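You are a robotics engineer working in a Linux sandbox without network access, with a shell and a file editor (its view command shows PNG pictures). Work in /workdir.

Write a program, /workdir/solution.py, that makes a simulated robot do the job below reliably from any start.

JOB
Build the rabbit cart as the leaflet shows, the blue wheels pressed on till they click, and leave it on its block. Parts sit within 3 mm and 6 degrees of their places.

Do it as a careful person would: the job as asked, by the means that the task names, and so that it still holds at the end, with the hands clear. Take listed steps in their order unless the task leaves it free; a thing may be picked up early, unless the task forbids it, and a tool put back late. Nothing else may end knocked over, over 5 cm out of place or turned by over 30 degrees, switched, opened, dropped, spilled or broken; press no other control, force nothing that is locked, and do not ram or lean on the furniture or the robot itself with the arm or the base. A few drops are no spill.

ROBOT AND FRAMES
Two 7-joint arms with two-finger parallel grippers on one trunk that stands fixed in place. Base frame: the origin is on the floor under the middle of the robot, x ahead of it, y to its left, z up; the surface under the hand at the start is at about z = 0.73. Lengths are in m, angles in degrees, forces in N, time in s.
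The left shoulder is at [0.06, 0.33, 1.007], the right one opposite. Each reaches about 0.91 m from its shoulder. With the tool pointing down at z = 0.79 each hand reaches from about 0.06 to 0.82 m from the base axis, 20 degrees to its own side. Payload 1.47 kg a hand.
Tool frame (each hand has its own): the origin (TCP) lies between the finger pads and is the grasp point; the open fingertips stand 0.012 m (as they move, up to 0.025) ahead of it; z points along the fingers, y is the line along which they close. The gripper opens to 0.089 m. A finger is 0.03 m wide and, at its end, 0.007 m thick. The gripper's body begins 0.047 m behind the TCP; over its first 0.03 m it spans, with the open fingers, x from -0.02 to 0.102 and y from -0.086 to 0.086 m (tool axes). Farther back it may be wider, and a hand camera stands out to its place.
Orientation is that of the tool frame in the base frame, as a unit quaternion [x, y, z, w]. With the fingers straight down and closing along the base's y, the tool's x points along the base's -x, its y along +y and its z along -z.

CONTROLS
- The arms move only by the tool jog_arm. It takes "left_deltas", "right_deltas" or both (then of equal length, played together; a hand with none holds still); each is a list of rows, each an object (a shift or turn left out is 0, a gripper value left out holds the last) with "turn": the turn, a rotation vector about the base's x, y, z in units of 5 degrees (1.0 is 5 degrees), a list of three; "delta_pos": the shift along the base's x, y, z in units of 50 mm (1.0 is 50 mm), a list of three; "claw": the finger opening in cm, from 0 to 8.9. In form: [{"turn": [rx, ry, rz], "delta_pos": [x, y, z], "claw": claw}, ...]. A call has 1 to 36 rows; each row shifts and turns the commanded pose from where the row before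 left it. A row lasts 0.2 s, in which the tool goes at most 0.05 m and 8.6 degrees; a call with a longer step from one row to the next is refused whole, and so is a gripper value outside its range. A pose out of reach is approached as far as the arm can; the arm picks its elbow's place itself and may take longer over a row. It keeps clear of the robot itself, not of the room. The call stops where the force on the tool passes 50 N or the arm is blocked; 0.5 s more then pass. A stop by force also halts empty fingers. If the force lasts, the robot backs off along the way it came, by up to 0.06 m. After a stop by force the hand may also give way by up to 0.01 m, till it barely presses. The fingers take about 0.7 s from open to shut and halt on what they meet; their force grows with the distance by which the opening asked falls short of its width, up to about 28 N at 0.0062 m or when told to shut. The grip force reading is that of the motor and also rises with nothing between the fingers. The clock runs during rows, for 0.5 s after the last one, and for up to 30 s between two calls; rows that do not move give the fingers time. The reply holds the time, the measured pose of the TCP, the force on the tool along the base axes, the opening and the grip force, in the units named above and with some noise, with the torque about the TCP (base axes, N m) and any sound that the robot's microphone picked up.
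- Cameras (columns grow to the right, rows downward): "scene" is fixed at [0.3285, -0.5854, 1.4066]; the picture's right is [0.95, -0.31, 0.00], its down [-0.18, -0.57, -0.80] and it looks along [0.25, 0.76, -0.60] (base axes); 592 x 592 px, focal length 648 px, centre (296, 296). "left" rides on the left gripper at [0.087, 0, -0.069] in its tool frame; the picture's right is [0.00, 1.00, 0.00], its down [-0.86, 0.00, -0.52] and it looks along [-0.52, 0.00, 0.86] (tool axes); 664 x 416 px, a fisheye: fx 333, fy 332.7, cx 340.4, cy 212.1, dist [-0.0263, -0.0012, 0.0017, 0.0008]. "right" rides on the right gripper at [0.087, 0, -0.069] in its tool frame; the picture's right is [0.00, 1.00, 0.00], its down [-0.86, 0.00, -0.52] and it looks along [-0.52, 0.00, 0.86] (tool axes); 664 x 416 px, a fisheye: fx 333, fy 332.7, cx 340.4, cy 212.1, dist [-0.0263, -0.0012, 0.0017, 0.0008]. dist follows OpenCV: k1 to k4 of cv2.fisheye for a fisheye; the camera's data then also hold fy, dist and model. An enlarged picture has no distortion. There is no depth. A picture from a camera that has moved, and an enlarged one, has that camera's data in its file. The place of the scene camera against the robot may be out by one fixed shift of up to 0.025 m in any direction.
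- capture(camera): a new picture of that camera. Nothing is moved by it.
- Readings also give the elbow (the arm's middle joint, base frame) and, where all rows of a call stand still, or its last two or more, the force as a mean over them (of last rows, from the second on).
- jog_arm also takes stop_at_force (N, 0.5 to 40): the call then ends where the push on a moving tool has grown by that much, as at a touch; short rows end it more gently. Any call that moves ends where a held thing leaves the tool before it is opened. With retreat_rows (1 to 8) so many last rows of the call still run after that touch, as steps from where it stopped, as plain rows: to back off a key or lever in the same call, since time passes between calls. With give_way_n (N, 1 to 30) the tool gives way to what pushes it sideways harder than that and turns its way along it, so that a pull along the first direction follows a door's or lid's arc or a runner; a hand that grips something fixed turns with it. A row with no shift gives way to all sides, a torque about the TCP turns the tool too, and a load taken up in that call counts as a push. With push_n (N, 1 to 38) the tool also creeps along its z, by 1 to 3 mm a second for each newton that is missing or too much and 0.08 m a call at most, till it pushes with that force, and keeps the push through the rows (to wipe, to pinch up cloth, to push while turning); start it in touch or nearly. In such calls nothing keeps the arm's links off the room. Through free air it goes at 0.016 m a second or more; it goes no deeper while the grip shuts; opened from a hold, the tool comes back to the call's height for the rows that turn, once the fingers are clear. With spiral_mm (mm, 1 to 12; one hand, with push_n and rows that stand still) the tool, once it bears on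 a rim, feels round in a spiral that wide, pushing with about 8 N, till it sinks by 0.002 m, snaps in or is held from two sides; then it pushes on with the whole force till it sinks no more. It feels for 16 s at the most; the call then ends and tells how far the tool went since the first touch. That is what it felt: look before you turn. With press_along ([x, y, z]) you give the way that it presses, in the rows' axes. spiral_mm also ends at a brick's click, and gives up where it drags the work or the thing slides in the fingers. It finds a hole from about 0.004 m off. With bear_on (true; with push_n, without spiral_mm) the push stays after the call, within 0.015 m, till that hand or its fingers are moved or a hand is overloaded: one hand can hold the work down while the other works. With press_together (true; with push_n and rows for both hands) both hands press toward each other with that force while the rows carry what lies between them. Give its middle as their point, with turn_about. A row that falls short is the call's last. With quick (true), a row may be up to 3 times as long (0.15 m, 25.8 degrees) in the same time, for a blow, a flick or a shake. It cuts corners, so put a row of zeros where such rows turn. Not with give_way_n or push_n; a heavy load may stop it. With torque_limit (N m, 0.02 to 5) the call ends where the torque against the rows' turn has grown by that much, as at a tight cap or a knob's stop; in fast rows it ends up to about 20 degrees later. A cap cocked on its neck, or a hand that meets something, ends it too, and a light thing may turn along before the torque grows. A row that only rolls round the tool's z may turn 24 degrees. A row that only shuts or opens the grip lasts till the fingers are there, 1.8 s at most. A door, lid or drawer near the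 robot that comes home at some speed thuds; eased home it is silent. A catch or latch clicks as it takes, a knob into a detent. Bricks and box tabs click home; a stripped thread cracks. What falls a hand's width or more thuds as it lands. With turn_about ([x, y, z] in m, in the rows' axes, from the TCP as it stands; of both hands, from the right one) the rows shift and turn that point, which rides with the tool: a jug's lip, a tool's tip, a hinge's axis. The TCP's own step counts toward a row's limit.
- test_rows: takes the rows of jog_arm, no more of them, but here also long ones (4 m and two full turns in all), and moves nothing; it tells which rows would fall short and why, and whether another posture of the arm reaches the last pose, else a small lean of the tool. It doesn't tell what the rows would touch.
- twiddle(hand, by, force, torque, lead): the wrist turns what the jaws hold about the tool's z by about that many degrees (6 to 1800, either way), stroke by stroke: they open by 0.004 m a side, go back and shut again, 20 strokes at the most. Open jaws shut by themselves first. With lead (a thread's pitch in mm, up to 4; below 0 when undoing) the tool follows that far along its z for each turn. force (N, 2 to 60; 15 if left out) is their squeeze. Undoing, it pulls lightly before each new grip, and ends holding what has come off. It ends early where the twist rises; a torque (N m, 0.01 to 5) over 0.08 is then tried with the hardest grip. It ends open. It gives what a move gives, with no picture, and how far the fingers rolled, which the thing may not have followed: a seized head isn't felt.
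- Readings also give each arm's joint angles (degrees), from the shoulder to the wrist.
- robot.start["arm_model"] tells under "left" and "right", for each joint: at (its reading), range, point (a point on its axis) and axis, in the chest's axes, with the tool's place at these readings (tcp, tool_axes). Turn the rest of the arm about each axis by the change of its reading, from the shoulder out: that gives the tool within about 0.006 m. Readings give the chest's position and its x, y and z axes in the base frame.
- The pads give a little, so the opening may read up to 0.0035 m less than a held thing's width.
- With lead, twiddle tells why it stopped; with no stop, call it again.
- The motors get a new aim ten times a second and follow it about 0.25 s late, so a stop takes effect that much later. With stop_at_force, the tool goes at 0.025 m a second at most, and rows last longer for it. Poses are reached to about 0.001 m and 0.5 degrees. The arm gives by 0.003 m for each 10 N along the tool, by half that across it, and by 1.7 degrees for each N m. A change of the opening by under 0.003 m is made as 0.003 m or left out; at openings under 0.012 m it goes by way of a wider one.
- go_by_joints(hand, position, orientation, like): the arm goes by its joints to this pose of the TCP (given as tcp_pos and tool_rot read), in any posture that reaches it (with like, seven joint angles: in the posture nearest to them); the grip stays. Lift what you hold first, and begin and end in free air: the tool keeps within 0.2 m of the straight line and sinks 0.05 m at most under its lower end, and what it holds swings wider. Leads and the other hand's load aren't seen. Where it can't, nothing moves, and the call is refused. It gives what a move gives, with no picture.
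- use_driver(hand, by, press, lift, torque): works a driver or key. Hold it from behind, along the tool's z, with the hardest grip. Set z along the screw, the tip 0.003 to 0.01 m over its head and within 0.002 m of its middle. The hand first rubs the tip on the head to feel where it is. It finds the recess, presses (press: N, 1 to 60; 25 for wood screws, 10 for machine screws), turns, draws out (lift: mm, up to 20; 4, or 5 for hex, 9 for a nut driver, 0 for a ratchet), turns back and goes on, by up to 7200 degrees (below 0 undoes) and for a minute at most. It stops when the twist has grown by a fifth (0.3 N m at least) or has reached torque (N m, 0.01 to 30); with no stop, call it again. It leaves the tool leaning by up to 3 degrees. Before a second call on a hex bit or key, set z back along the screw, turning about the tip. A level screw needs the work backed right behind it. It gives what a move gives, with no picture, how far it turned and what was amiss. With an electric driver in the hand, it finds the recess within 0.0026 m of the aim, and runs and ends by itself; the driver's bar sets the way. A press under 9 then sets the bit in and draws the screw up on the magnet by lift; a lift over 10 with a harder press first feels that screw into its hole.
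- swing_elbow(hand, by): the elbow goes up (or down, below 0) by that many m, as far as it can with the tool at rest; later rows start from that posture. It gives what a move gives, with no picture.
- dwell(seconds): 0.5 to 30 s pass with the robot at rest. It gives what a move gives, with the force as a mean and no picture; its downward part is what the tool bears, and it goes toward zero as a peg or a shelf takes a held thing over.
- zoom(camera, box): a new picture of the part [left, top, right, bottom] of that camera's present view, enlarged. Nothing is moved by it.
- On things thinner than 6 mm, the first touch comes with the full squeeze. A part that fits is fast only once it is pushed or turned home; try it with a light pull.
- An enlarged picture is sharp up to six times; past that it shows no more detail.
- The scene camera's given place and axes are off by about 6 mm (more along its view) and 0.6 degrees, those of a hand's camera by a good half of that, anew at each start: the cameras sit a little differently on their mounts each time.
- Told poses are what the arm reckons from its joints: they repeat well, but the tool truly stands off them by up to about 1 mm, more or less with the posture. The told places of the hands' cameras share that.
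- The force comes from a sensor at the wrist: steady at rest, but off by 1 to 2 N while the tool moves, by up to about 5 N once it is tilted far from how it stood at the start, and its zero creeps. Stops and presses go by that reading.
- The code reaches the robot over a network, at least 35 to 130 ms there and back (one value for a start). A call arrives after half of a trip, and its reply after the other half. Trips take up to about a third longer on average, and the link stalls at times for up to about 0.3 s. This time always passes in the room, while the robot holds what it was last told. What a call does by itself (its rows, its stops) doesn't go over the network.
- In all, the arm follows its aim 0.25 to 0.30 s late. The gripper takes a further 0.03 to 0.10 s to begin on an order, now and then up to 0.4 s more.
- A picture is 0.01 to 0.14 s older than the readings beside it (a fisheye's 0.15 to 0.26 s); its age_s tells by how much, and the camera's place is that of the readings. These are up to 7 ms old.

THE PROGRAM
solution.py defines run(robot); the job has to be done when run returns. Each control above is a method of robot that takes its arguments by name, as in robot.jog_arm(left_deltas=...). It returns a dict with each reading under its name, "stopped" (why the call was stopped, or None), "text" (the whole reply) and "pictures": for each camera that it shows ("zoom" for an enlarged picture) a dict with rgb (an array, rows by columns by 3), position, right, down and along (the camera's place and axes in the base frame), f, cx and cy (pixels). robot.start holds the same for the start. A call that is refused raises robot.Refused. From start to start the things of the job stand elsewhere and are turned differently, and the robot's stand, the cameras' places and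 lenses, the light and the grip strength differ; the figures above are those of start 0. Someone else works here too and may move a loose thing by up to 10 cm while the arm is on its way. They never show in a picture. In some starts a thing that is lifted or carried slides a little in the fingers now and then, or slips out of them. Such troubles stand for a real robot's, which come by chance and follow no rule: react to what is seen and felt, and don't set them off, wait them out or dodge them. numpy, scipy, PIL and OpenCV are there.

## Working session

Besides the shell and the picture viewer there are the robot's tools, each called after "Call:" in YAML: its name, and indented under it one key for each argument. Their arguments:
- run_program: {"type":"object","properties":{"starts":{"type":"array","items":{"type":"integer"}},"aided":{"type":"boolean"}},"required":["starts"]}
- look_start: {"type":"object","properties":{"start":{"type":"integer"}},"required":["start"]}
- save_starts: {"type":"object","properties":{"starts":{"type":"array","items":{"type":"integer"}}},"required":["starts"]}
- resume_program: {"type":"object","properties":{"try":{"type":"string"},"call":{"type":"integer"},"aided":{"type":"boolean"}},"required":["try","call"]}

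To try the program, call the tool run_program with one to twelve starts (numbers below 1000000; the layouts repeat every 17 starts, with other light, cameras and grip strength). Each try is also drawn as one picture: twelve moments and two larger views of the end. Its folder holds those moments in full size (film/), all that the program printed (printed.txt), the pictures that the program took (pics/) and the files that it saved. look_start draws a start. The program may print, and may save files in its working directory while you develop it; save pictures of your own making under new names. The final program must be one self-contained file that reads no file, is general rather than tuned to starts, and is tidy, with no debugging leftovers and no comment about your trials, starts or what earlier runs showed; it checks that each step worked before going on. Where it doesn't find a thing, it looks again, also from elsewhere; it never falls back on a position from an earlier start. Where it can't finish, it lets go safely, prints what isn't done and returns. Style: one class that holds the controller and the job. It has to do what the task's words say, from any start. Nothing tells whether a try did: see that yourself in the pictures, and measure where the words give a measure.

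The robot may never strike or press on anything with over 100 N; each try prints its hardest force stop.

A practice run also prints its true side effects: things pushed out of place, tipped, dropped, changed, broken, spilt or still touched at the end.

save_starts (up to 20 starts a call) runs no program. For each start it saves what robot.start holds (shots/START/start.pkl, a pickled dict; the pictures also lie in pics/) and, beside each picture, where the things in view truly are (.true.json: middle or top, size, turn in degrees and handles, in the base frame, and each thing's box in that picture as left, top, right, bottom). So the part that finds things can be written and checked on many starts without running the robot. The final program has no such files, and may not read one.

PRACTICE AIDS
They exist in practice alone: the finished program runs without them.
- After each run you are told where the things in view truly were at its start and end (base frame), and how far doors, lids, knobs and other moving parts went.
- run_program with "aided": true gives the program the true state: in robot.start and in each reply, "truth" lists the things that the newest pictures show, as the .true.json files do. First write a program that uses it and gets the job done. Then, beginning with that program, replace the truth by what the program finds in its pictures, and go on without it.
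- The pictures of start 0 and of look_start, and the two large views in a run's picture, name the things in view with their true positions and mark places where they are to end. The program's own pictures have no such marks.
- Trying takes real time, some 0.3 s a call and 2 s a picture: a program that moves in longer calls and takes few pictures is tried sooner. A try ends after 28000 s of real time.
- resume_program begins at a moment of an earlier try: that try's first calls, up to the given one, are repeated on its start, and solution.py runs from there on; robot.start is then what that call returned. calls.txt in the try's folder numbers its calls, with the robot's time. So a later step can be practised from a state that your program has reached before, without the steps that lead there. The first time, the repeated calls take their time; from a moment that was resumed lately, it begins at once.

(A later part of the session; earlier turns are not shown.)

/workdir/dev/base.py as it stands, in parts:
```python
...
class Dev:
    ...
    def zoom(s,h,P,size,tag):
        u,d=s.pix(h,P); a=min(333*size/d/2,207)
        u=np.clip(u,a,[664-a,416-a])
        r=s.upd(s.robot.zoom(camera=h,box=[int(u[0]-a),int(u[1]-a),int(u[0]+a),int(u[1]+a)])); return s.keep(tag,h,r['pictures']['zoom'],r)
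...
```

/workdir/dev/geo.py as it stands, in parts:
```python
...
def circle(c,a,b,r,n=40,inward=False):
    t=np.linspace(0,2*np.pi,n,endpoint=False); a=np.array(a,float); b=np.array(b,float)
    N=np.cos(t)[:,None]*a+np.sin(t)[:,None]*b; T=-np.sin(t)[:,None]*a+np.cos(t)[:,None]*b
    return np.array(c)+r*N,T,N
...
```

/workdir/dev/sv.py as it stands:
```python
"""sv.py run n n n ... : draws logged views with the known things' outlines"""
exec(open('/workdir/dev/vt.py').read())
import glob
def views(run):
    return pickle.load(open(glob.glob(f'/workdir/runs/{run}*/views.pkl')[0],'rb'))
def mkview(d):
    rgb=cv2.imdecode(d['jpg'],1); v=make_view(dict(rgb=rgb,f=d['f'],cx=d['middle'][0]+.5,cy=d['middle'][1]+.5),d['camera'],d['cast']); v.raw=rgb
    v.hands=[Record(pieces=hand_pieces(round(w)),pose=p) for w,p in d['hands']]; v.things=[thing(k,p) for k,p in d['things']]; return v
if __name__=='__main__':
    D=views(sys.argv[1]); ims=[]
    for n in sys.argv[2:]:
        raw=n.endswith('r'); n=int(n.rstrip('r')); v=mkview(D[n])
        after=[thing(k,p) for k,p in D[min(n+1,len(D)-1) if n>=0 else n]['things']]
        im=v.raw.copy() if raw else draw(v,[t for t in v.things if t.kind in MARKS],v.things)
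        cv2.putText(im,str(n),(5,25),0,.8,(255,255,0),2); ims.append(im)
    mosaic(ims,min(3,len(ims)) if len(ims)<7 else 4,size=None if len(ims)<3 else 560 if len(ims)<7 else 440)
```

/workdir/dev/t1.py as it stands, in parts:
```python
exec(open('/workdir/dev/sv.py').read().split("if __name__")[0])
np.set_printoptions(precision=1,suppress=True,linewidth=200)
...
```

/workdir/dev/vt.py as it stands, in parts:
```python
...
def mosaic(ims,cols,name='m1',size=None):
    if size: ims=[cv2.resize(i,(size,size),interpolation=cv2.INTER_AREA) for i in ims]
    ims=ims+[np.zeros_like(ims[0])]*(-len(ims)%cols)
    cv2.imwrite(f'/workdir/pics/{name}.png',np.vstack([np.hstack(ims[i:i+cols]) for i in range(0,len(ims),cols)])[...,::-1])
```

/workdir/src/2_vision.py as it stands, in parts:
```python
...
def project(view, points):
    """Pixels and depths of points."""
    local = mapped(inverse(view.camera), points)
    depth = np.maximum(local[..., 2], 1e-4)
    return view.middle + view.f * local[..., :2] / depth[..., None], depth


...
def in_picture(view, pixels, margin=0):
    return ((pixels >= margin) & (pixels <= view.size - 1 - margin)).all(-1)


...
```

```bash
cd /workdir && cat > dev/r2.py <<'E'
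import numpy as np
np.set_printoptions(precision=1, suppress=True, linewidth=200)
def run(robot):
    S = dict(robot.start); p0 = np.array(S['left_tcp_pos'])
    def jog(tag, rows, **k):
        r = robot.jog_arm(left_deltas=rows, **k); S.update(r)
        if tag: print(tag, 't%.1f' % r['clock'], (np.array(r['left_tcp_pos']) - p0) * 1000, r['left_tool_rot'], 'F', r['left_force'], (r['stopped'] or '')[:100], r.get('heard', ''))
        return r
    def to(tag, d, **k):
        e = p0 + np.array(d) / 1000 - S['left_tcp_pos']; n = int(np.linalg.norm(e) / .004) + 1
        return jog(tag, [{'delta_pos': list(e / n / .05)}] * n + [{}, {}], **k)
    def truth():
        r = robot.zoom(camera='right', box=[240, 60, 440, 260])
        print('   ', *['%s %s yaw%s tilt%s |' % (t['name'], np.array(t['centre']) * 1000, t['yaw'], t['tilt']) for t in r['truth'] if 'body' in t['name']])
    truth()
    to('touch', (0, 0, -8), stop_at_force=3)
    r = jog('spiral', [{}, {}], push_n=4, spiral_mm=3, press_along=[0, 0, -1])
    truth()
E
cp dev/r2.py solution.py; python dev/sv.py 023_start16 64r 64 66r 66
```

```text
(no output)
```

Call:
resume_program:
  try: "023_start16"
  call: 294
  aided: true

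```text
start 16: the program ran to its end; ended at 528 s after 4 calls; force stops 0; side effects: cart body is still touched; picture: runs/025_start16/film.png
truly, at the start (base frame, m): red wheel axle middle [0.46, 0.255, 0.775], turned 90.0 degrees; wooden carrot middle [0.55, -0.19, 0.787], turned -90.0 degrees; red wheel axle middle [0.46, 0.11, 0.775], turned 90.0 degrees; wooden carrot middle [0.625, -0.19, 0.787], turned -90.0 degrees; rabbit driver middle [0.461, -0.145, 0.796], turned -90.0 degrees; blue wheel middle [0.46, -0.011, 0.775], turned -64.0 degrees; blue wheel middle [0.46, -0.076, 0.775], turned -64.0 degrees; cart body middle [0.61, 0.05, 0.798], turned -90.0 degrees; cart board middle [0.565, 0.05, 0.757], turned -90.0 degrees
truly, at the end (base frame, m): red wheel axle middle [0.565, 0.049, 0.793], turned 94.0 degrees; wooden carrot middle [0.55, -0.19, 0.787], turned -90.0 degrees; red wheel axle middle [0.655, 0.05, 0.793], turned 94.0 degrees; wooden carrot middle [0.625, -0.19, 0.787], turned -90.0 degrees; rabbit driver middle [0.511, -0.024, 0.757], turned -2.0 degrees; blue wheel middle [0.655, 0.004, 0.791], turned 133.0 degrees; blue wheel middle [0.566, 0.003, 0.791], turned 119.0 degrees; cart body middle [0.61, 0.047, 0.811], turned -88.0 degrees; cart board middle [0.565, 0.05, 0.757], turned -90.0 degrees; cart leaflet middle [0.894, 0.1, 0.863], turned -83.0 degrees
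    cart body [610.  50. 816.] yaw-90.0 tilt1 |
touch t510.5 [ 0.6 -0.6 -3. ] [0.996, 0.0, 0.087, -0.005] F [-0.8, -0.3, -0.7] stopped in row 3 (left hand): the force on the tool changed by as much as was asked; the commanded p 
spiral t527.7 [-0.9 -4.  -5.1] [0.996, 0.014, 0.086, -0.018] F [-2.1, -1.2, 2.0]  
    cart body [610.  46. 811.] yaw-88.0 tilt3 |
```

View /workdir/pics/m1.png

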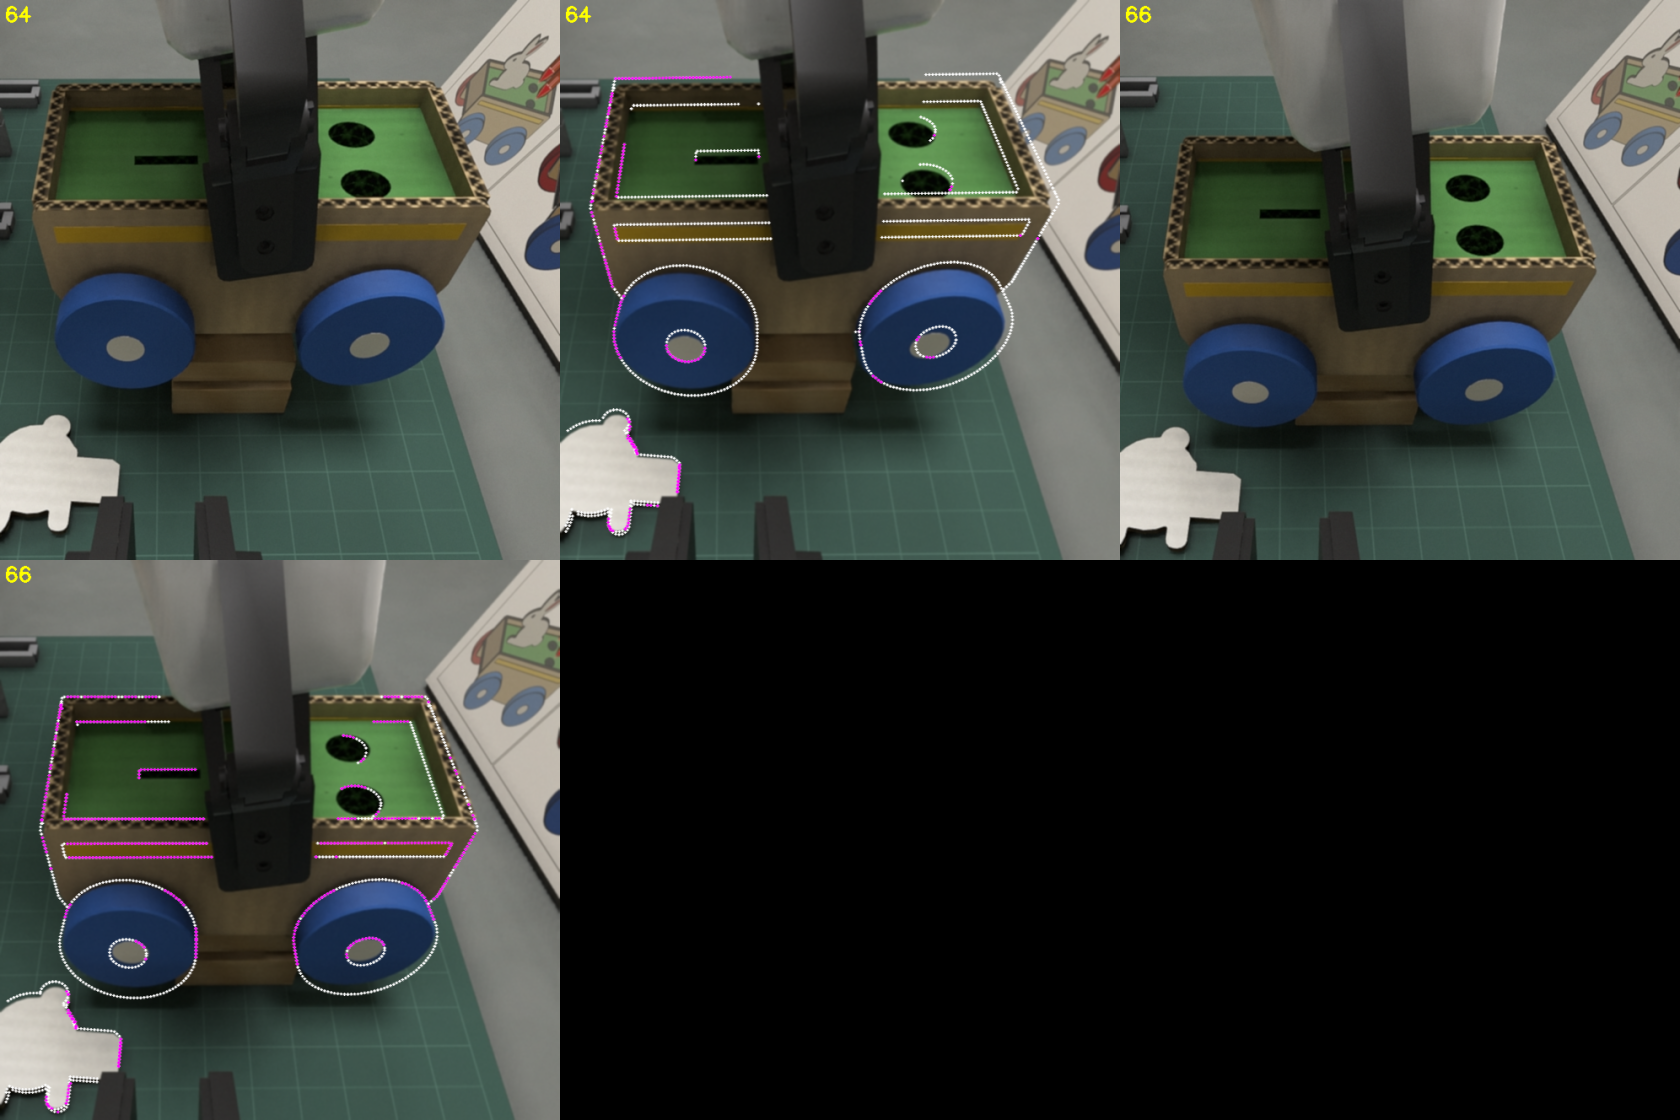

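```bash
cd /workdir && cat > /tmp/a.py <<'E'
exec(open('/workdir/dev/sv.py').read().split("if __name__")[0])
D=views('023_start16'); print(len(D))
ims=[]
for n in range(len(D)-1,len(D)-13,-1):
    v=mkview(D[n]); p,_=project(v,np.array([.045,0,.02]))
    if not in_picture(v,p,30): continue
    a=int(v.f*.055/np.linalg.norm(v.camera[:3,3]-(.045,0,.02))); x,y=p.astype(int)
    im=cv2.resize(cv2.copyMakeBorder(v.raw,200,200,200,200,0)[y+200-a:y+200+a,x+200-a:x+200+a],(440,440),interpolation=cv2.INTER_CUBIC)
    for c in [(sx*28,sy*31.5,z) for sx in(-1,1) for sy in(-1,1) for z in (0,34)]:
        q=(project(v,np.array(c)*MM+(.0455,0,0))[0]-(x-a,y-a)+.5)*220/a; cv2.circle(im,tuple(q.astype(int).tolist()),2,(255,0,255),-1)
    cv2.putText(im,str(n),(5,25),0,.8,(255,255,0),2); ims.append(im)
mosaic(ims[:6],3)
E
python /tmp/a.py
```

```text
252
```

View /workdir/pics/m1.png

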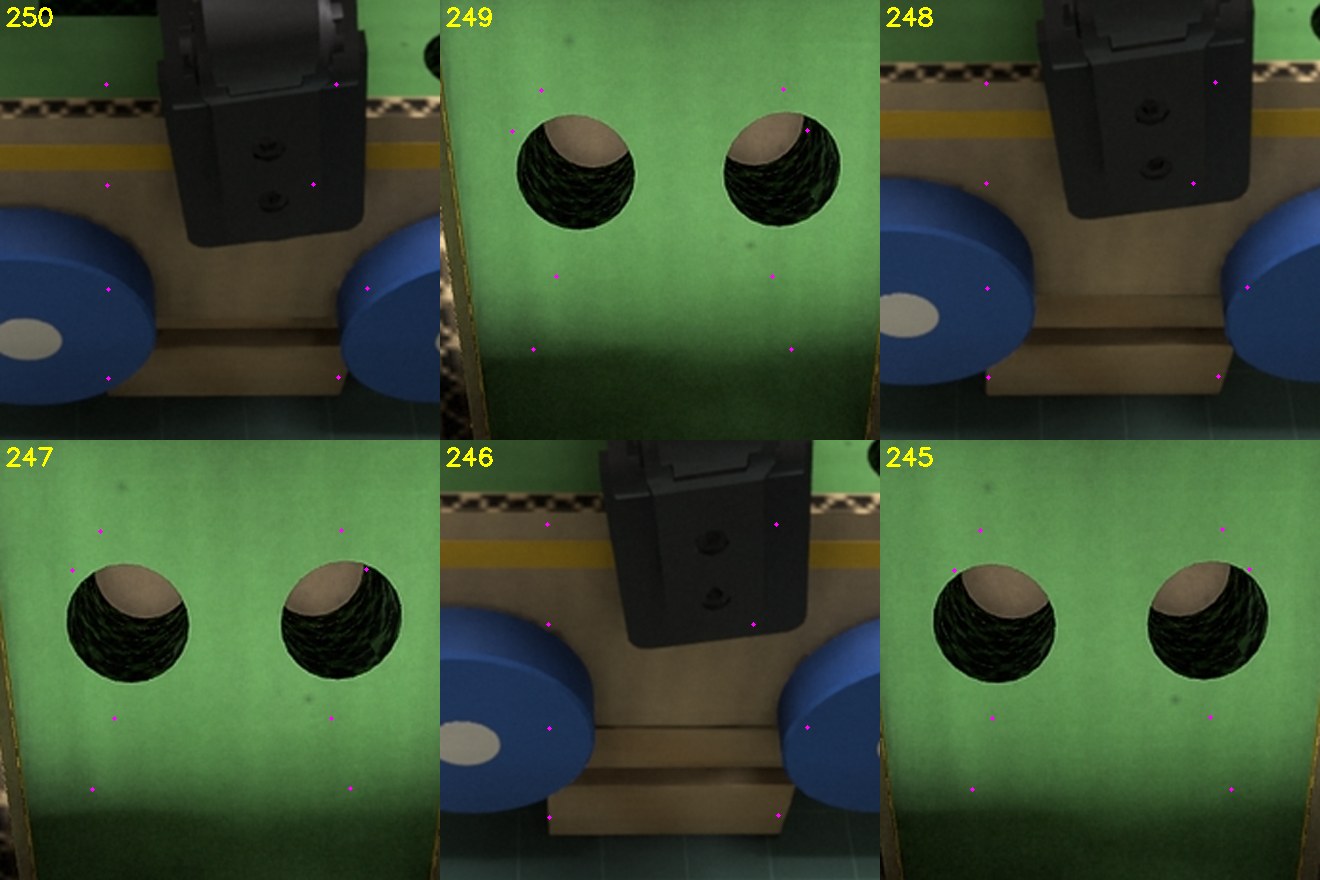

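```bash
cd /workdir && sed -i 's/^for n in range(len(D)-1,len(D)-13,-1):/for n in [n for n,d in enumerate(D) if any(k=="body" and p[1,3]>.1 for k,p in d["things"])]:/' /tmp/a.py && sed -i 's/^mosaic(ims\[:6\],3)/print(len(ims)); mosaic(ims[:9],3)/' /tmp/a.py && python /tmp/a.py
```

```text
252
6
```

View /workdir/pics/m1.png

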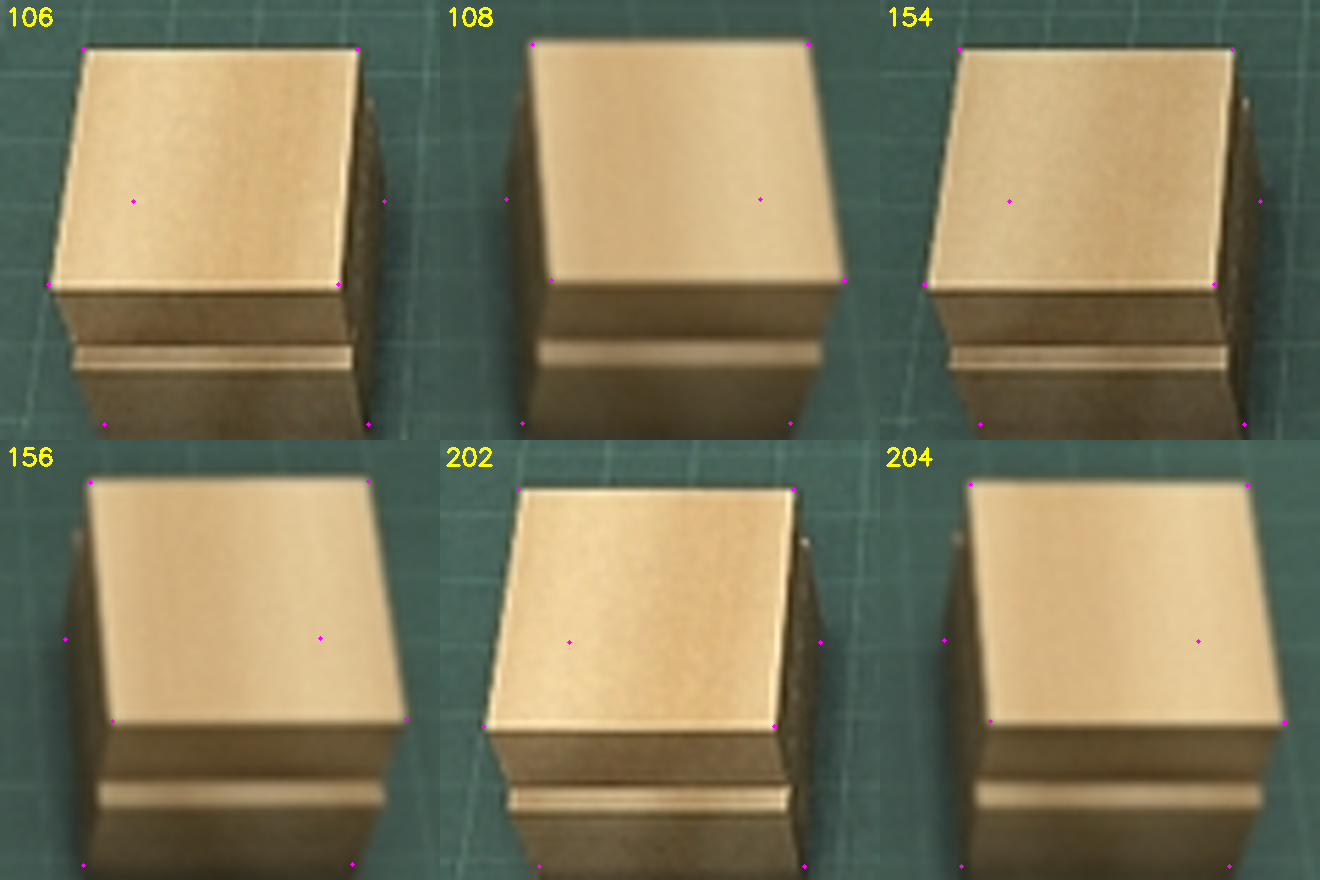

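```bash
cd /workdir && cat > dev/r2.py <<'E'
import numpy as np
np.set_printoptions(precision=1, suppress=True, linewidth=200)
def run(robot):
    S = dict(robot.start); p0 = np.array(S['left_tcp_pos'])
    def jog(tag, rows, **k):
        r = robot.jog_arm(left_deltas=rows, **k); S.update(r)
        if tag: print(tag, (np.array(r['left_tcp_pos']) - p0) * 1000, r['left_tool_rot'], 'F', r['left_force'], 'T', r['left_wrist_torque'], (r['stopped'] or '')[:16], r.get('heard', ''))
        return r
    def by(tag, d, t=(0, 0, 0), n=None, **k):
        e = np.array(d) / 1000; n = n or int(np.linalg.norm(e) / .002) + 1
        return jog(tag, [{'delta_pos': list(e / n / .05), 'turn': list(np.array(t) / 5 / n)}] * n + [{}, {}], **k)
    def truth():
        r = robot.zoom(camera='right', box=[240, 60, 440, 260])
        print('   ', *['%s %s yaw%s tilt%s |' % (t['name'], np.array(t['centre']) * 1000, t['yaw'], t['tilt']) for t in r['truth'] if 'body' in t['name']])
    by('roll', (0, -5, 2), (3, 0, 0)); truth()
    by('down', (0, 0, -8), stop_at_force=2.5); truth()
    by('up', (0, 0, 1))
    by('side', (0, 6, 0), stop_at_force=2.5); truth()
    by('level', (0, 2.4, -3), (-3, 0, 0), n=4, stop_at_force=4); truth()
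    by('down', (0, 0, -14), stop_at_force=4); truth()
E
cp dev/r2.py solution.py
```

```text
(no output)
```

Call:
resume_program:
  try: "023_start16"
  call: 294
  aided: true

```text
start 16: the program ran to its end; ended at 519 s after 11 calls; force stops 0; side effects: cart body is still touched; picture: runs/026_start16/film.png
truly, at the start (base frame, m): red wheel axle middle [0.46, 0.255, 0.775], turned 90.0 degrees; wooden carrot middle [0.55, -0.19, 0.787], turned -90.0 degrees; red wheel axle middle [0.46, 0.11, 0.775], turned 90.0 degrees; wooden carrot middle [0.625, -0.19, 0.787], turned -90.0 degrees; rabbit driver middle [0.461, -0.145, 0.796], turned -90.0 degrees; blue wheel middle [0.46, -0.011, 0.775], turned -64.0 degrees; blue wheel middle [0.46, -0.076, 0.775], turned -64.0 degrees; cart body middle [0.61, 0.05, 0.798], turned -90.0 degrees; cart board middle [0.565, 0.05, 0.757], turned -90.0 degrees
truly, at the end (base frame, m): red wheel axle middle [0.566, 0.049, 0.793], turned 90.0 degrees; wooden carrot middle [0.55, -0.19, 0.787], turned -90.0 degrees; red wheel axle middle [0.656, 0.049, 0.793], turned 90.0 degrees; wooden carrot middle [0.625, -0.19, 0.787], turned -90.0 degrees; rabbit driver middle [0.511, -0.024, 0.757], turned -2.0 degrees; blue wheel middle [0.656, 0.004, 0.791], turned 130.0 degrees; blue wheel middle [0.565, 0.003, 0.791], turned 115.0 degrees; cart body middle [0.611, 0.048, 0.811], turned -90.0 degrees; cart board middle [0.565, 0.05, 0.757], turned -90.0 degrees; cart leaflet middle [0.894, 0.1, 0.863], turned -83.0 degrees
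roll [-0.4 -5.4  2.9] [0.996, -0.002, 0.085, -0.034] F [-1.2, 0.1, -1.6] T [-0.01, -0.17, -0.02]  
    cart body [610.  46. 819.] yaw-90.0 tilt4 |
down [-0.5 -5.6 -5.4] [0.996, -0.002, 0.085, -0.034] F [-1.3, 0.2, -1.5] T [-0.04, -0.19, -0.02]  
    cart body [610.  46. 811.] yaw-90.0 tilt4 |
up [-0.2 -5.7 -4.4] [0.996, -0.002, 0.085, -0.034] F [-1.2, 0.1, -1.4] T [-0.02, -0.16, -0.01]  
side [-0.1 -4.1 -4.2] [0.996, -0.002, 0.085, -0.034] F [-1.2, -0.7, -1.3] T [-0.08, -0.17, 0.0] stopped in row 4 
    cart body [610.  47. 812.] yaw-90.0 tilt4 |
level [ 0.4 -1.9 -4.9] [0.996, 0.0, 0.087, -0.016] F [-1.8, -1.0, -0.2] T [0.0, -0.11, -0.01] stopped in row 6 
    cart body [611.  48. 811.] yaw-90.0 tilt2 |
down [ 0.6 -2.1 -5. ] [0.996, 0.0, 0.088, -0.017] F [-1.1, -0.6, 0.2] T [0.01, -0.14, -0.02] stopped in row 4 
    cart body [611.  48. 811.] yaw-90.0 tilt3 |
```

```bash
cd /workdir && python - <<'E'
s=open('dev/r2.py').read()
i=s.index("    by('roll'")
s=s[:i]+'''    by('roll', (0, -3, 2), (1, 0, 0)); truth()
    by('down', (0, 0, -8), stop_at_force=2.5); truth()
    by('side', (0, 6, 0), stop_at_force=4); truth()
    by('side', (0, 1.2, 0)); truth()
    by('down', (0, 0, -3), stop_at_force=8); truth()
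    by('side', (0, 1.2, 0)); truth()
    by('down', (0, 0, -3), stop_at_force=8); truth()
    print(S['left_width'], S['left_gripper_force'])
    jog('open', [{'claw': 7.9}, {}]); truth()
'''
open('solution.py','w').write(s)
E
```

```text
(no output)
```

Call:
resume_program:
  try: "023_start16"
  call: 294
  aided: true

```text
start 16: the program ran to its end; ended at 522 s after 16 calls; force stops 0; side effects: cart body is still touched; picture: runs/027_start16/film.png
truly, at the start (base frame, m): red wheel axle middle [0.46, 0.255, 0.775], turned 90.0 degrees; wooden carrot middle [0.55, -0.19, 0.787], turned -90.0 degrees; red wheel axle middle [0.46, 0.11, 0.775], turned 90.0 degrees; wooden carrot middle [0.625, -0.19, 0.787], turned -90.0 degrees; rabbit driver middle [0.461, -0.145, 0.796], turned -90.0 degrees; blue wheel middle [0.46, -0.011, 0.775], turned -64.0 degrees; blue wheel middle [0.46, -0.076, 0.775], turned -64.0 degrees; cart body middle [0.61, 0.05, 0.798], turned -90.0 degrees; cart board middle [0.565, 0.05, 0.757], turned -90.0 degrees
truly, at the end (base frame, m): red wheel axle middle [0.564, 0.049, 0.791], turned 90.0 degrees; wooden carrot middle [0.55, -0.19, 0.787], turned -90.0 degrees; red wheel axle middle [0.655, 0.05, 0.791], turned 90.0 degrees; wooden carrot middle [0.625, -0.19, 0.787], turned -90.0 degrees; rabbit driver middle [0.511, -0.024, 0.757], turned -2.0 degrees; blue wheel middle [0.655, 0.004, 0.786], turned 109.0 degrees; blue wheel middle [0.564, 0.003, 0.786], turned 101.0 degrees; cart body middle [0.61, 0.047, 0.809], turned -90.0 degrees; cart board middle [0.565, 0.05, 0.757], turned -90.0 degrees; cart leaflet middle [0.894, 0.1, 0.863], turned -83.0 degrees
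roll [ 0.2 -3.1  2.6] [0.996, -0.001, 0.085, -0.014] F [-1.1, 0.0, -1.8] T [0.01, -0.16, -0.01]  
    cart body [610.  47. 819.] yaw-90.0 tilt2 |
down [-0.7 -3.4 -4.9] [0.996, -0.001, 0.086, -0.014] F [-1.2, 0.1, -0.1] T [0.02, -0.19, -0.01] stopped in row 7 
    cart body [610.  47. 811.] yaw-90.0 tilt2 |
side [-1.1 -1.5 -4.5] [0.996, -0.001, 0.087, -0.012] F [-1.0, -0.8, -0.1] T [-0.03, -0.16, 0.01] stopped in row 5 
    cart body [609.  48. 811.] yaw-90.0 tilt2 |
side [-1.  -1.4 -4.4] [0.996, -0.001, 0.087, -0.011] F [-1.6, -2.5, -0.4] T [-0.04, -0.16, 0.04]  
    cart body [609.  48. 812.] yaw-90.0 tilt2 |
down [-0.9 -1.5 -4.6] [0.996, -0.001, 0.087, -0.012] F [-2.8, -1.8, 4.2] T [0.05, -0.09, 0.03]  
    cart body [610.  48. 811.] yaw-90.0 tilt2 |
side [-0.9 -1.4 -4.5] [0.996, -0.001, 0.088, -0.011] F [-1.2, -3.4, 3.4] T [0.01, -0.08, 0.04]  
    cart body [610.  48. 811.] yaw-90.0 tilt2 |
down [-0.8 -1.5 -4.6] [0.996, -0.001, 0.088, -0.012] F [-2.3, -2.8, 7.7] T [0.13, -0.01, 0.05]  
    cart body [610.  48. 811.] yaw-90.0 tilt2 |
0.0713 25.3
open [-0.7 -1.7 -4.5] [0.996, -0.001, 0.087, -0.012] F [-0.9, -0.5, -0.1] T [-0.01, -0.17, 0.0]  
    cart body [610.  47. 809.] yaw-90.0 tilt6 |
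```

```bash
cd /workdir && python - <<'E'
s=open('dev/r2.py').read()
i=s.index("    by('roll'")
s=s[:i]+'''    by('roll', (0, 3, 2), (-2.5, 0, 0)); truth()
    by('down', (0, 0, -8), stop_at_force=2.5); truth()
    by('side', (0, -6, 0), stop_at_force=3); truth()
    by('up', (0, 0, 5))
    by('mid', (0, -2.2, 0), (2, 0, 0)); truth()
    by('down', (0, 0, -6), stop_at_force=2.5); truth()
    for w in (7.4, 7.7, 8.2):
        jog('open', [{'claw': w}, {}]); print(S['left_width'], S['left_gripper_force']); truth()
'''
open('solution.py','w').write(s)
E
```

```text
(no output)
```

Call:
resume_program:
  try: "023_start16"
  call: 294
  aided: true

```text
start 16: the program ran to its end; ended at 524 s after 17 calls; force stops 0; side effects: cart body is still touched; picture: runs/028_start16/film.png
truly, at the start (base frame, m): red wheel axle middle [0.46, 0.255, 0.775], turned 90.0 degrees; wooden carrot middle [0.55, -0.19, 0.787], turned -90.0 degrees; red wheel axle middle [0.46, 0.11, 0.775], turned 90.0 degrees; wooden carrot middle [0.625, -0.19, 0.787], turned -90.0 degrees; rabbit driver middle [0.461, -0.145, 0.796], turned -90.0 degrees; blue wheel middle [0.46, -0.011, 0.775], turned -64.0 degrees; blue wheel middle [0.46, -0.076, 0.775], turned -64.0 degrees; cart body middle [0.61, 0.05, 0.798], turned -90.0 degrees; cart board middle [0.565, 0.05, 0.757], turned -90.0 degrees
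truly, at the end (base frame, m): red wheel axle middle [0.565, 0.048, 0.788], turned 90.0 degrees; wooden carrot middle [0.55, -0.19, 0.787], turned -90.0 degrees; red wheel axle middle [0.655, 0.048, 0.788], turned 90.0 degrees; wooden carrot middle [0.625, -0.19, 0.787], turned -90.0 degrees; rabbit driver middle [0.511, -0.024, 0.757], turned -2.0 degrees; blue wheel middle [0.656, 0.003, 0.78], turned 102.0 degrees; blue wheel middle [0.564, 0.003, 0.78], turned 97.0 degrees; cart body middle [0.61, 0.045, 0.806], turned -90.0 degrees; cart board middle [0.565, 0.05, 0.757], turned -90.0 degrees; cart leaflet middle [0.894, 0.1, 0.863], turned -83.0 degrees
roll [0.5 2.7 3. ] [0.996, 0.001, 0.085, 0.014] F [-1.0, 0.0, -1.9] T [0.01, -0.15, 0.0]  
    cart body [611.  51. 819.] yaw-90.0 tilt1 |
down [-0.1  2.9 -3.1] [0.996, 0.001, 0.085, 0.014] F [-1.2, 0.3, 0.1] T [-0.01, -0.2, -0.01] stopped in row 6 
    cart body [610.  52. 813.] yaw-90.0 tilt1 |
side [-0.1 -2.7 -3. ] [0.996, 0.002, 0.085, 0.013] F [-1.4, 0.4, -0.2] T [0.1, -0.23, 0.02]  
    cart body [610.  46. 813.] yaw-90.0 tilt1 |
up [-0.4 -3.1  1.7] [0.996, 0.001, 0.085, 0.014] F [-1.0, -0.2, -1.5] T [0.03, -0.15, 0.0]  
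mid [-0.4 -5.4  2. ] [0.996, 0.0, 0.085, -0.004] F [-1.2, 0.1, -1.7] T [0.0, -0.19, -0.01]  
    cart body [610.  44. 818.] yaw-90.0 tilt1 |
down [ 0.1 -5.3 -4. ] [0.996, 0.0, 0.085, -0.004] F [-1.1, 0.2, -1.7] T [-0.01, -0.17, -0.01]  
    cart body [610.  44. 812.] yaw-90.0 tilt1 |
open [ 0.1 -5.5 -3.9] [0.996, 0.0, 0.085, -0.004] F [-1.0, -0.3, -0.8] T [0.01, -0.16, 0.0]  
0.0752 2.3
    cart body [610.  46. 809.] yaw-90.0 tilt6 |
open [ 0.  -5.8 -3.9] [0.996, 0.0, 0.085, -0.004] F [-1.3, -0.6, -0.4] T [0.0, -0.18, 0.0]  
0.0779 0.8
    cart body [610.  45. 807.] yaw-90.0 tilt9 |
open [ 0.4 -5.  -3.8] [0.996, 0.0, 0.085, -0.004] F [-1.0, -0.6, -0.3] T [-0.01, -0.19, 0.0]  
0.0818 0.5
    cart body [610.  45. 806.] yaw-90.0 tilt10 |
```

```bash
cd /workdir && python - <<'E'
s=open('dev/r2.py').read()
i=s.index("    by('roll'")
s=s[:i]+'''    by('roll', (0, 7, 2), (-5, 0, 0)); truth()
    by('down', (0, 0, -7.5), stop_at_force=2.5); truth()
    by('side', (0, -8, 0), stop_at_force=3); truth()
    by('level', (0, -2.0, 0), (2, 0, 0), n=4, stop_at_force=3); truth()
    by('side', (0, -3, 0), stop_at_force=3); truth()
    by('down', (0, 0, -6), stop_at_force=3); truth()
    robot.zoom(camera='right', box=[290, 130, 390, 230])
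'''
open('solution.py','w').write(s)
E
```

```text
(no output)
```

Call:
resume_program:
  try: "023_start16"
  call: 294
  aided: true

```text
start 16: the program ran to its end; ended at 519 s after 13 calls; force stops 0; side effects: cart body is still touched; picture: runs/029_start16/film.png
truly, at the start (base frame, m): red wheel axle middle [0.46, 0.255, 0.775], turned 90.0 degrees; wooden carrot middle [0.55, -0.19, 0.787], turned -90.0 degrees; red wheel axle middle [0.46, 0.11, 0.775], turned 90.0 degrees; wooden carrot middle [0.625, -0.19, 0.787], turned -90.0 degrees; rabbit driver middle [0.461, -0.145, 0.796], turned -90.0 degrees; blue wheel middle [0.46, -0.011, 0.775], turned -64.0 degrees; blue wheel middle [0.46, -0.076, 0.775], turned -64.0 degrees; cart body middle [0.61, 0.05, 0.798], turned -90.0 degrees; cart board middle [0.565, 0.05, 0.757], turned -90.0 degrees
truly, at the end (base frame, m): red wheel axle middle [0.565, 0.052, 0.794], turned -99.0 degrees; wooden carrot middle [0.55, -0.19, 0.787], turned -90.0 degrees; red wheel axle middle [0.655, 0.052, 0.793], turned -99.0 degrees; wooden carrot middle [0.625, -0.19, 0.787], turned -90.0 degrees; rabbit driver middle [0.511, -0.024, 0.757], turned -2.0 degrees; blue wheel middle [0.655, 0.006, 0.795], turned -144.0 degrees; blue wheel middle [0.564, 0.006, 0.795], turned -131.0 degrees; cart body middle [0.61, 0.052, 0.812], turned -90.0 degrees; cart board middle [0.565, 0.05, 0.757], turned -90.0 degrees; cart leaflet middle [0.894, 0.1, 0.863], turned -83.0 degrees
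roll [-0.1  6.1  3. ] [0.996, 0.004, 0.085, 0.038] F [-1.1, 0.0, -1.7] T [0.01, -0.16, 0.0]  
    cart body [610.  54. 819.] yaw-90.0 tilt4 |
down [ 0.2  6.4 -5.4] [0.996, 0.004, 0.085, 0.038] F [-1.1, 0.2, -1.5] T [-0.03, -0.15, 0.0]  
    cart body [610.  54. 811.] yaw-90.0 tilt4 |
side [ 0.1  5.2 -4.7] [0.996, 0.004, 0.084, 0.033] F [-1.2, 0.6, -1.5] T [0.04, -0.15, -0.01] stopped in row 4 
    cart body [610.  53. 811.] yaw-90.0 tilt3 |
level [-0.1  3.7 -4.4] [0.996, 0.003, 0.085, 0.018] F [-0.5, 1.5, 0.5] T [0.02, -0.21, -0.02]  
    cart body [610.  52. 812.] yaw-90.0 tilt2 |
side [-0.1  3.7 -4.3] [0.996, 0.003, 0.085, 0.018] F [-0.5, 1.0, -0.3] T [0.03, -0.18, 0.0] stopped in row 3 
    cart body [610.  52. 812.] yaw-90.0 tilt2 |
down [-0.1  3.8 -4.4] [0.996, 0.003, 0.085, 0.019] F [-0.7, 0.8, -0.2] T [-0.05, -0.21, -0.01] stopped in row 3 
    cart body [610.  52. 812.] yaw-90.0 tilt2 |
```

```bash
cd /workdir && python - <<'E'
s=open('dev/r2.py').read()
i=s.index("    by('roll'")
s=s[:i]+'''    by('roll', (0, 0.8, 2), (-1, 0, 0)); truth()
    by('down', (0, 0, -8), stop_at_force=2.5); truth()
    for w in (7.4, 7.8):
        jog('open', [{'claw': w}, {}]); print(S['left_width'], S['left_gripper_force']); truth()
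'''
open('solution.py','w').write(s)
E
```

```text
(no output)
```

Call:
resume_program:
  try: "023_start16"
  call: 294
  aided: true

```text
start 16: the program ran to its end; ended at 515 s after 8 calls; force stops 0; side effects: cart body is still touched; picture: runs/030_start16/film.png
truly, at the start (base frame, m): red wheel axle middle [0.46, 0.255, 0.775], turned 90.0 degrees; wooden carrot middle [0.55, -0.19, 0.787], turned -90.0 degrees; red wheel axle middle [0.46, 0.11, 0.775], turned 90.0 degrees; wooden carrot middle [0.625, -0.19, 0.787], turned -90.0 degrees; rabbit driver middle [0.461, -0.145, 0.796], turned -90.0 degrees; blue wheel middle [0.46, -0.011, 0.775], turned -64.0 degrees; blue wheel middle [0.46, -0.076, 0.775], turned -64.0 degrees; cart body middle [0.61, 0.05, 0.798], turned -90.0 degrees; cart board middle [0.565, 0.05, 0.757], turned -90.0 degrees
truly, at the end (base frame, m): red wheel axle middle [0.565, 0.05, 0.793], turned 90.0 degrees; wooden carrot middle [0.55, -0.19, 0.787], turned -90.0 degrees; red wheel axle middle [0.655, 0.05, 0.793], turned 90.0 degrees; wooden carrot middle [0.625, -0.19, 0.787], turned -90.0 degrees; rabbit driver middle [0.511, -0.024, 0.757], turned -2.0 degrees; blue wheel middle [0.655, 0.005, 0.79], turned 126.0 degrees; blue wheel middle [0.564, 0.004, 0.79], turned 112.0 degrees; cart body middle [0.61, 0.049, 0.811], turned -90.0 degrees; cart board middle [0.565, 0.05, 0.757], turned -90.0 degrees; cart leaflet middle [0.894, 0.1, 0.863], turned -83.0 degrees
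roll [-0.3  0.8  2.9] [0.996, 0.001, 0.085, 0.002] F [-1.0, 0.0, -1.8] T [0.01, -0.15, -0.01]  
    cart body [610.  50. 819.] yaw-90.0 tilt0 |
down [-0.2  0.  -3.8] [0.996, 0.001, 0.085, 0.002] F [-1.0, -0.3, -1.2] T [-0.03, -0.15, -0.02] stopped in row 6 
    cart body [610.  49. 812.] yaw-90.0 tilt0 |
open [-0.4 -1.3 -2.6] [0.996, 0.001, 0.085, 0.003] F [-0.9, -2.4, 0.6] T [-0.07, -0.17, -0.01]  
0.0742 1.7
    cart body [610.  49. 811.] yaw-90.0 tilt3 |
open [-0.2  0.4 -3.5] [0.996, 0.001, 0.085, 0.003] F [-1.2, -1.3, 0.2] T [0.0, -0.19, 0.0]  
0.0775 0.8
    cart body [610.  49. 811.] yaw-90.0 tilt3 |
```

```bash
cd /workdir && python - <<'E'
s=open('dev/r2.py').read()
i=s.index("    by('roll'")
s=s[:i]+'''    by('roll', (0, 0.8, 2), (-1, 0, 0))
    by('down', (0, 0, -8), stop_at_force=2.5)
    for w in (7.8, 7.3):
        jog('open', [{'claw': w}, {}]); print(S['left_width'], S['left_gripper_force'])
    by('up', (0, -2, 6)); truth()
    by('down', (0, 0, -9), stop_at_force=2.5); truth()
    by('side', (0, 6, 0), stop_at_force=3); truth()
    by('level', (0, 1.4, -1), (-1.5, 0, 0), n=4, stop_at_force=4); truth()
    jog('push', [{'delta_pos': [0, .025, 0]}, {}, {'turn': [0, 0, .2]}, {}, {'turn': [0, 0, -.4]}, {}, {'turn': [0, 0, .2]}, {}, {}, {}], push_n=10); truth()
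'''
open('solution.py','w').write(s)
E
```

```text
(no output)
```

Call:
resume_program:
  try: "023_start16"
  call: 294
  aided: true

```text
start 16: the program ran to its end; ended at 524 s after 14 calls; force stops 0; side effects: cart body is still touched; picture: runs/031_start16/film.png
truly, at the start (base frame, m): red wheel axle middle [0.46, 0.255, 0.775], turned 90.0 degrees; wooden carrot middle [0.55, -0.19, 0.787], turned -90.0 degrees; red wheel axle middle [0.46, 0.11, 0.775], turned 90.0 degrees; wooden carrot middle [0.625, -0.19, 0.787], turned -90.0 degrees; rabbit driver middle [0.461, -0.145, 0.796], turned -90.0 degrees; blue wheel middle [0.46, -0.011, 0.775], turned -64.0 degrees; blue wheel middle [0.46, -0.076, 0.775], turned -64.0 degrees; cart body middle [0.61, 0.05, 0.798], turned -90.0 degrees; cart board middle [0.565, 0.05, 0.757], turned -90.0 degrees
truly, at the end (base frame, m): red wheel axle middle [0.565, 0.05, 0.793], turned 90.0 degrees; wooden carrot middle [0.55, -0.19, 0.787], turned -90.0 degrees; red wheel axle middle [0.655, 0.05, 0.793], turned 90.0 degrees; wooden carrot middle [0.625, -0.19, 0.787], turned -90.0 degrees; rabbit driver middle [0.511, -0.024, 0.757], turned -2.0 degrees; blue wheel middle [0.656, 0.004, 0.792], turned 139.0 degrees; blue wheel middle [0.565, 0.004, 0.792], turned 123.0 degrees; cart body middle [0.61, 0.049, 0.811], turned -90.0 degrees; cart board middle [0.565, 0.05, 0.757], turned -90.0 degrees; cart leaflet middle [0.894, 0.1, 0.863], turned -83.0 degrees
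roll [-0.3  0.8  2.9] [0.996, 0.001, 0.085, 0.002] F [-1.0, 0.0, -1.8] T [0.01, -0.15, -0.01]  
down [ 0.1  0.7 -3.5] [0.996, 0.002, 0.085, 0.003] F [-1.0, -0.4, -0.6] T [-0.05, -0.21, -0.01] stopped in row 6 
open [ 0.1  0.5 -3.6] [0.996, 0.002, 0.085, 0.003] F [-1.3, -0.5, -0.5] T [0.0, -0.18, 0.0]  
0.0779 0.3
open [-0.3 -0.7 -2.1] [0.996, 0.001, 0.086, 0.004] F [-1.5, -2.9, 0.9] T [-0.08, -0.15, 0.0]  
0.0739 2.3
up [-0.1  0.1  2.1] [0.996, 0.001, 0.085, 0.003] F [-0.8, 0.2, -1.8] T [-0.01, -0.13, 0.0] stopped in row 5 
    cart body [610.  49. 814.] yaw-90.0 tilt1 |
down [ 0.1 -0.8 -1.5] [0.996, 0.0, 0.085, 0.003] F [-1.5, -0.8, -1.4] T [-0.07, -0.18, -0.04] stopped in row 5 
    cart body [610.  49. 811.] yaw-90.0 tilt2 |
side [-0.3  1.   0.6] [0.996, 0.0, 0.086, 0.004] F [-1.7, -0.5, 1.0] T [0.05, -0.14, 0.01] stopped in row 4 
    cart body [610.  50. 812.] yaw-90.0 tilt1 |
level [ 0.1  1.1 -0.4] [0.996, -0.001, 0.084, 0.015] F [-1.6, -2.4, 1.8] T [-0.02, -0.19, -0.01]  
    cart body [610.  50. 812.] yaw-90.0 tilt1 |
push [  2.4  -0.1 -12.7] [0.996, -0.001, 0.087, 0.019] F [-2.1, -3.6, 4.3] T [-0.01, -0.13, 0.01]  
    cart body [610.  49. 811.] yaw-90.0 tilt2 |
```

```bash
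cd /workdir && python - <<'E'
s=open('dev/r2.py').read()
i=s.index("    by('roll'")
s=s[:i]+'''    by('', (0, -2, 2), (0, 0, 0))
    by('down', (0, 0, -8), stop_at_force=2.5)
    jog('open', [{'claw': 8.2}, {}]); truth()
    for k in range(5):
        by('side', (0, 1.5, 0)); truth()
'''
open('solution.py','w').write(s)
E
```

```text
(no output)
```

Call:
resume_program:
  try: "023_start16"
  call: 294
  aided: true

```text
start 16: the program ran to its end; ended at 521 s after 14 calls; force stops 0; side effects: cart body is still touched; picture: runs/032_start16/film.png
truly, at the start (base frame, m): red wheel axle middle [0.46, 0.255, 0.775], turned 90.0 degrees; wooden carrot middle [0.55, -0.19, 0.787], turned -90.0 degrees; red wheel axle middle [0.46, 0.11, 0.775], turned 90.0 degrees; wooden carrot middle [0.625, -0.19, 0.787], turned -90.0 degrees; rabbit driver middle [0.461, -0.145, 0.796], turned -90.0 degrees; blue wheel middle [0.46, -0.011, 0.775], turned -64.0 degrees; blue wheel middle [0.46, -0.076, 0.775], turned -64.0 degrees; cart body middle [0.61, 0.05, 0.798], turned -90.0 degrees; cart board middle [0.565, 0.05, 0.757], turned -90.0 degrees
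truly, at the end (base frame, m): red wheel axle middle [0.565, 0.049, 0.792], turned 90.0 degrees; wooden carrot middle [0.55, -0.19, 0.787], turned -90.0 degrees; red wheel axle middle [0.655, 0.05, 0.792], turned 90.0 degrees; wooden carrot middle [0.625, -0.19, 0.787], turned -90.0 degrees; rabbit driver middle [0.511, -0.024, 0.757], turned -2.0 degrees; blue wheel middle [0.656, 0.004, 0.79], turned 124.0 degrees; blue wheel middle [0.564, 0.003, 0.79], turned 110.0 degrees; cart body middle [0.61, 0.049, 0.811], turned -90.0 degrees; cart board middle [0.565, 0.05, 0.757], turned -90.0 degrees; cart leaflet middle [0.894, 0.1, 0.863], turned -83.0 degrees
down [ 0.  -2.3 -4.3] [0.996, 0.0, 0.087, -0.006] F [-1.0, -0.1, -0.5] T [0.0, -0.16, -0.01] stopped in row 6 
open [-0.1 -2.7 -4.2] [0.996, 0.0, 0.087, -0.006] F [-1.6, -0.7, -0.2] T [-0.04, -0.16, -0.04]  
    cart body [610.  46. 808.] yaw-90.0 tilt8 |
side [ 0.5 -1.4 -3.8] [0.996, -0.001, 0.088, -0.005] F [-1.7, -2.2, 0.6] T [-0.07, -0.17, -0.03]  
    cart body [611.  47. 808.] yaw-90.0 tilt7 |
side [ 0.1  0.6 -4.6] [0.996, -0.001, 0.087, -0.005] F [-1.0, -2.4, 0.8] T [-0.06, -0.13, -0.01]  
    cart body [610.  48. 810.] yaw-90.0 tilt5 |
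side [ 0.   1.6 -3.5] [0.996, 0.0, 0.088, -0.004] F [-0.7, -2.5, 0.7] T [-0.1, -0.2, 0.0]  
    cart body [610.  48. 810.] yaw-90.0 tilt4 |
side [-0.1  2.1 -3.2] [0.996, 0.0, 0.088, -0.004] F [-0.1, -3.6, 1.1] T [-0.09, -0.16, 0.02]  
    cart body [610.  48. 810.] yaw-90.0 tilt4 |
side [-0.2  3.  -2.5] [0.996, 0.0, 0.088, -0.003] F [-0.4, -4.5, 1.4] T [-0.06, -0.19, 0.02]  
    cart body [610.  49. 811.] yaw-90.0 tilt3 |
```

```bash
cd /workdir
grep -nE "!!" runs/023_start19/log.txt | cut -c1-120 | head; n=$(grep -n "!!" runs/023_start19/log.txt | head -1 | cut -d: -f1); sed -n "$((n-32)),$((n))p" runs/023_start19/log.txt | cut -c1-200
```

```text
120: 116.8     !! watch_entry the body is not where it was expected
121: 116.8    !! line_up the body is not where it was expected
122: 116.8   !! insert the body is not where it was expected
123: 116.8  !! fit_part the body is not where it was expected
243: 187.0     !! watch_entry the body is not where it was expected
244: 187.0    !! line_up the body is not where it was expected
245: 187.0   !! insert the body is not where it was expected
246: 187.0  !! fit_part the body is not where it was expected
367: 255.0     !! watch_entry the body is not where it was expected
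368: 255.0    !! line_up the body is not where it was expected
  55.2    unreachable [90.9 67.7 34.7](h-85 l-50,7)
  55.2    unreachable [90.2 57.6 48.4](h-90 l-0,0)
  55.2    unreachable [87.2 57.6 48.1](h-90 l-0,-10)
  55.2    unreachable [93.3 57.6 48.1](h-90 l-0,10)
  55.2   =plan axle plan axle (51, 1, 290) cost 5.1 pad [12.   0.  19.2] tool [-104.9  266.9   39.4] (h-90 l-20,0) -> (h-94 l-20,-19) 1.7s
  55.2  pick plan axle (51, 1, 290) cost 5.1 pad [12.   0.  19.2] tool [-104.7  122.1   39.6] (h-90 l-20,0) -> (h-94 l-20,-19)
  94.6   =claw left 64 64.39999999999999 0.0s
  97.5   =travel left [-104.7  122.1   84.6](h-90 l-20,0) e [0.1 0.3 0.4] [-0.  -0.  -0.1] F [0. 0. 0.]  0.0s
  97.5   look#8 left f495 located [ 0.   0.2 -0.5]
  97.5   fit axle agree 0.98/231 d [-0.1 -0.1 -0.2] [0.2 0.  0.1]
 102.2   =feel True e [-0.2 -0.5 -0.5] [-0.  -0.  -0.1] F [-0.  -0.3  0.2]  0.0s
 102.2   =settle e [-0.2 -0.5 -0.5] [-0.  -0.  -0.1] F [-0.  -0.3  0.2]  0.0s
 103.6   =claw left 0 51.2 0.0s
 103.6  insert the rear axle ['left']
 103.6   lift
 112.6    =feel True e [0.2 0.1 0.4] [-0.3 -0.2  0.5] F [ 0.1 -0.2 -0.1]  0.0s
 112.6   =travel left [ 85.5 166.5  57.1](h-94 l-21,-19) e [0.2 0.1 0.4] [-0.3 -0.2  0.5] F [ 0.1 -0.2 -0.1]  0.1s
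 112.6    look#9 left f311 located [-0.5  0.2 -0.1]
 112.6    fit axle agree 0.98/240 d [-0.  -0.1  0. ] [ 0.1 -0.   0.1]
 112.6    fit body agree 0.95/92 d [ 0.1 -0.3 -0. ] [-0.3  0.1 -0. ]
 112.6   =watch_entry {'gap': 104.35, 'miss': 15.1, 'angle': 0.68} grip [11.7 -0.3 18.6] [53.7 -0.2 20. ] body [45.3 -0.3 -0.3] z[ 0.1  0.4 57.3] x[57.3 -0.1 -0.1] 0.4s
 115.2    =feel True e [ 0.2 -0.6 -0.3] [ 0.2 -0.2 -0.3] F [ 0.2 -0.   0.1]  0.0s
 115.2    =settle e [ 0.2 -0.6 -0.3] [ 0.2 -0.2 -0.3] F [ 0.2 -0.   0.1]  0.0s
 115.2     look#10 left f295 located [0.2 0.2 0.1]
 115.2     fit axle agree 0.95/227 d [-0.1 -0.3 -0.1] [-0.  0. -0.]
 115.2     fit body agree 0.97/33 d [ 0.2  0.4 -0.1] [ 0.3 -0.4  0. ]
 115.2    =watch_entry {'gap': 91.08, 'miss': 0.99, 'angle': 0.39} grip [12.  -0.1 18.8] [53.7 -0.2 19.9] body [45.5  0.1 -0.4] z[-0.3  0.1 57.3] x[57.3 -0.1  0.3] 0.3s
 116.8    =feel True e [-0.   0.3 -0.2] [0.1 0.2 0.1] F [-0.1 -0.1  0. ]  0.0s
 116.8    =settle e [-0.   0.3 -0.2] [0.1 0.2 0.1] F [-0.1 -0.1  0. ]  0.0s
 116.8     look#11 left f295 located [-0.1 -0.1 -0.1]
 116.8     fit axle agree 0.96/228 d [0.1 0.2 0.2] [ 0.  -0.   0.1]
 116.8     fit body agree 0.87/23 d [ 0.2 -0.2 -0. ] [-0.3 -0.3  0. ]
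 116.8     !! watch_entry the body is not where it was expected
```

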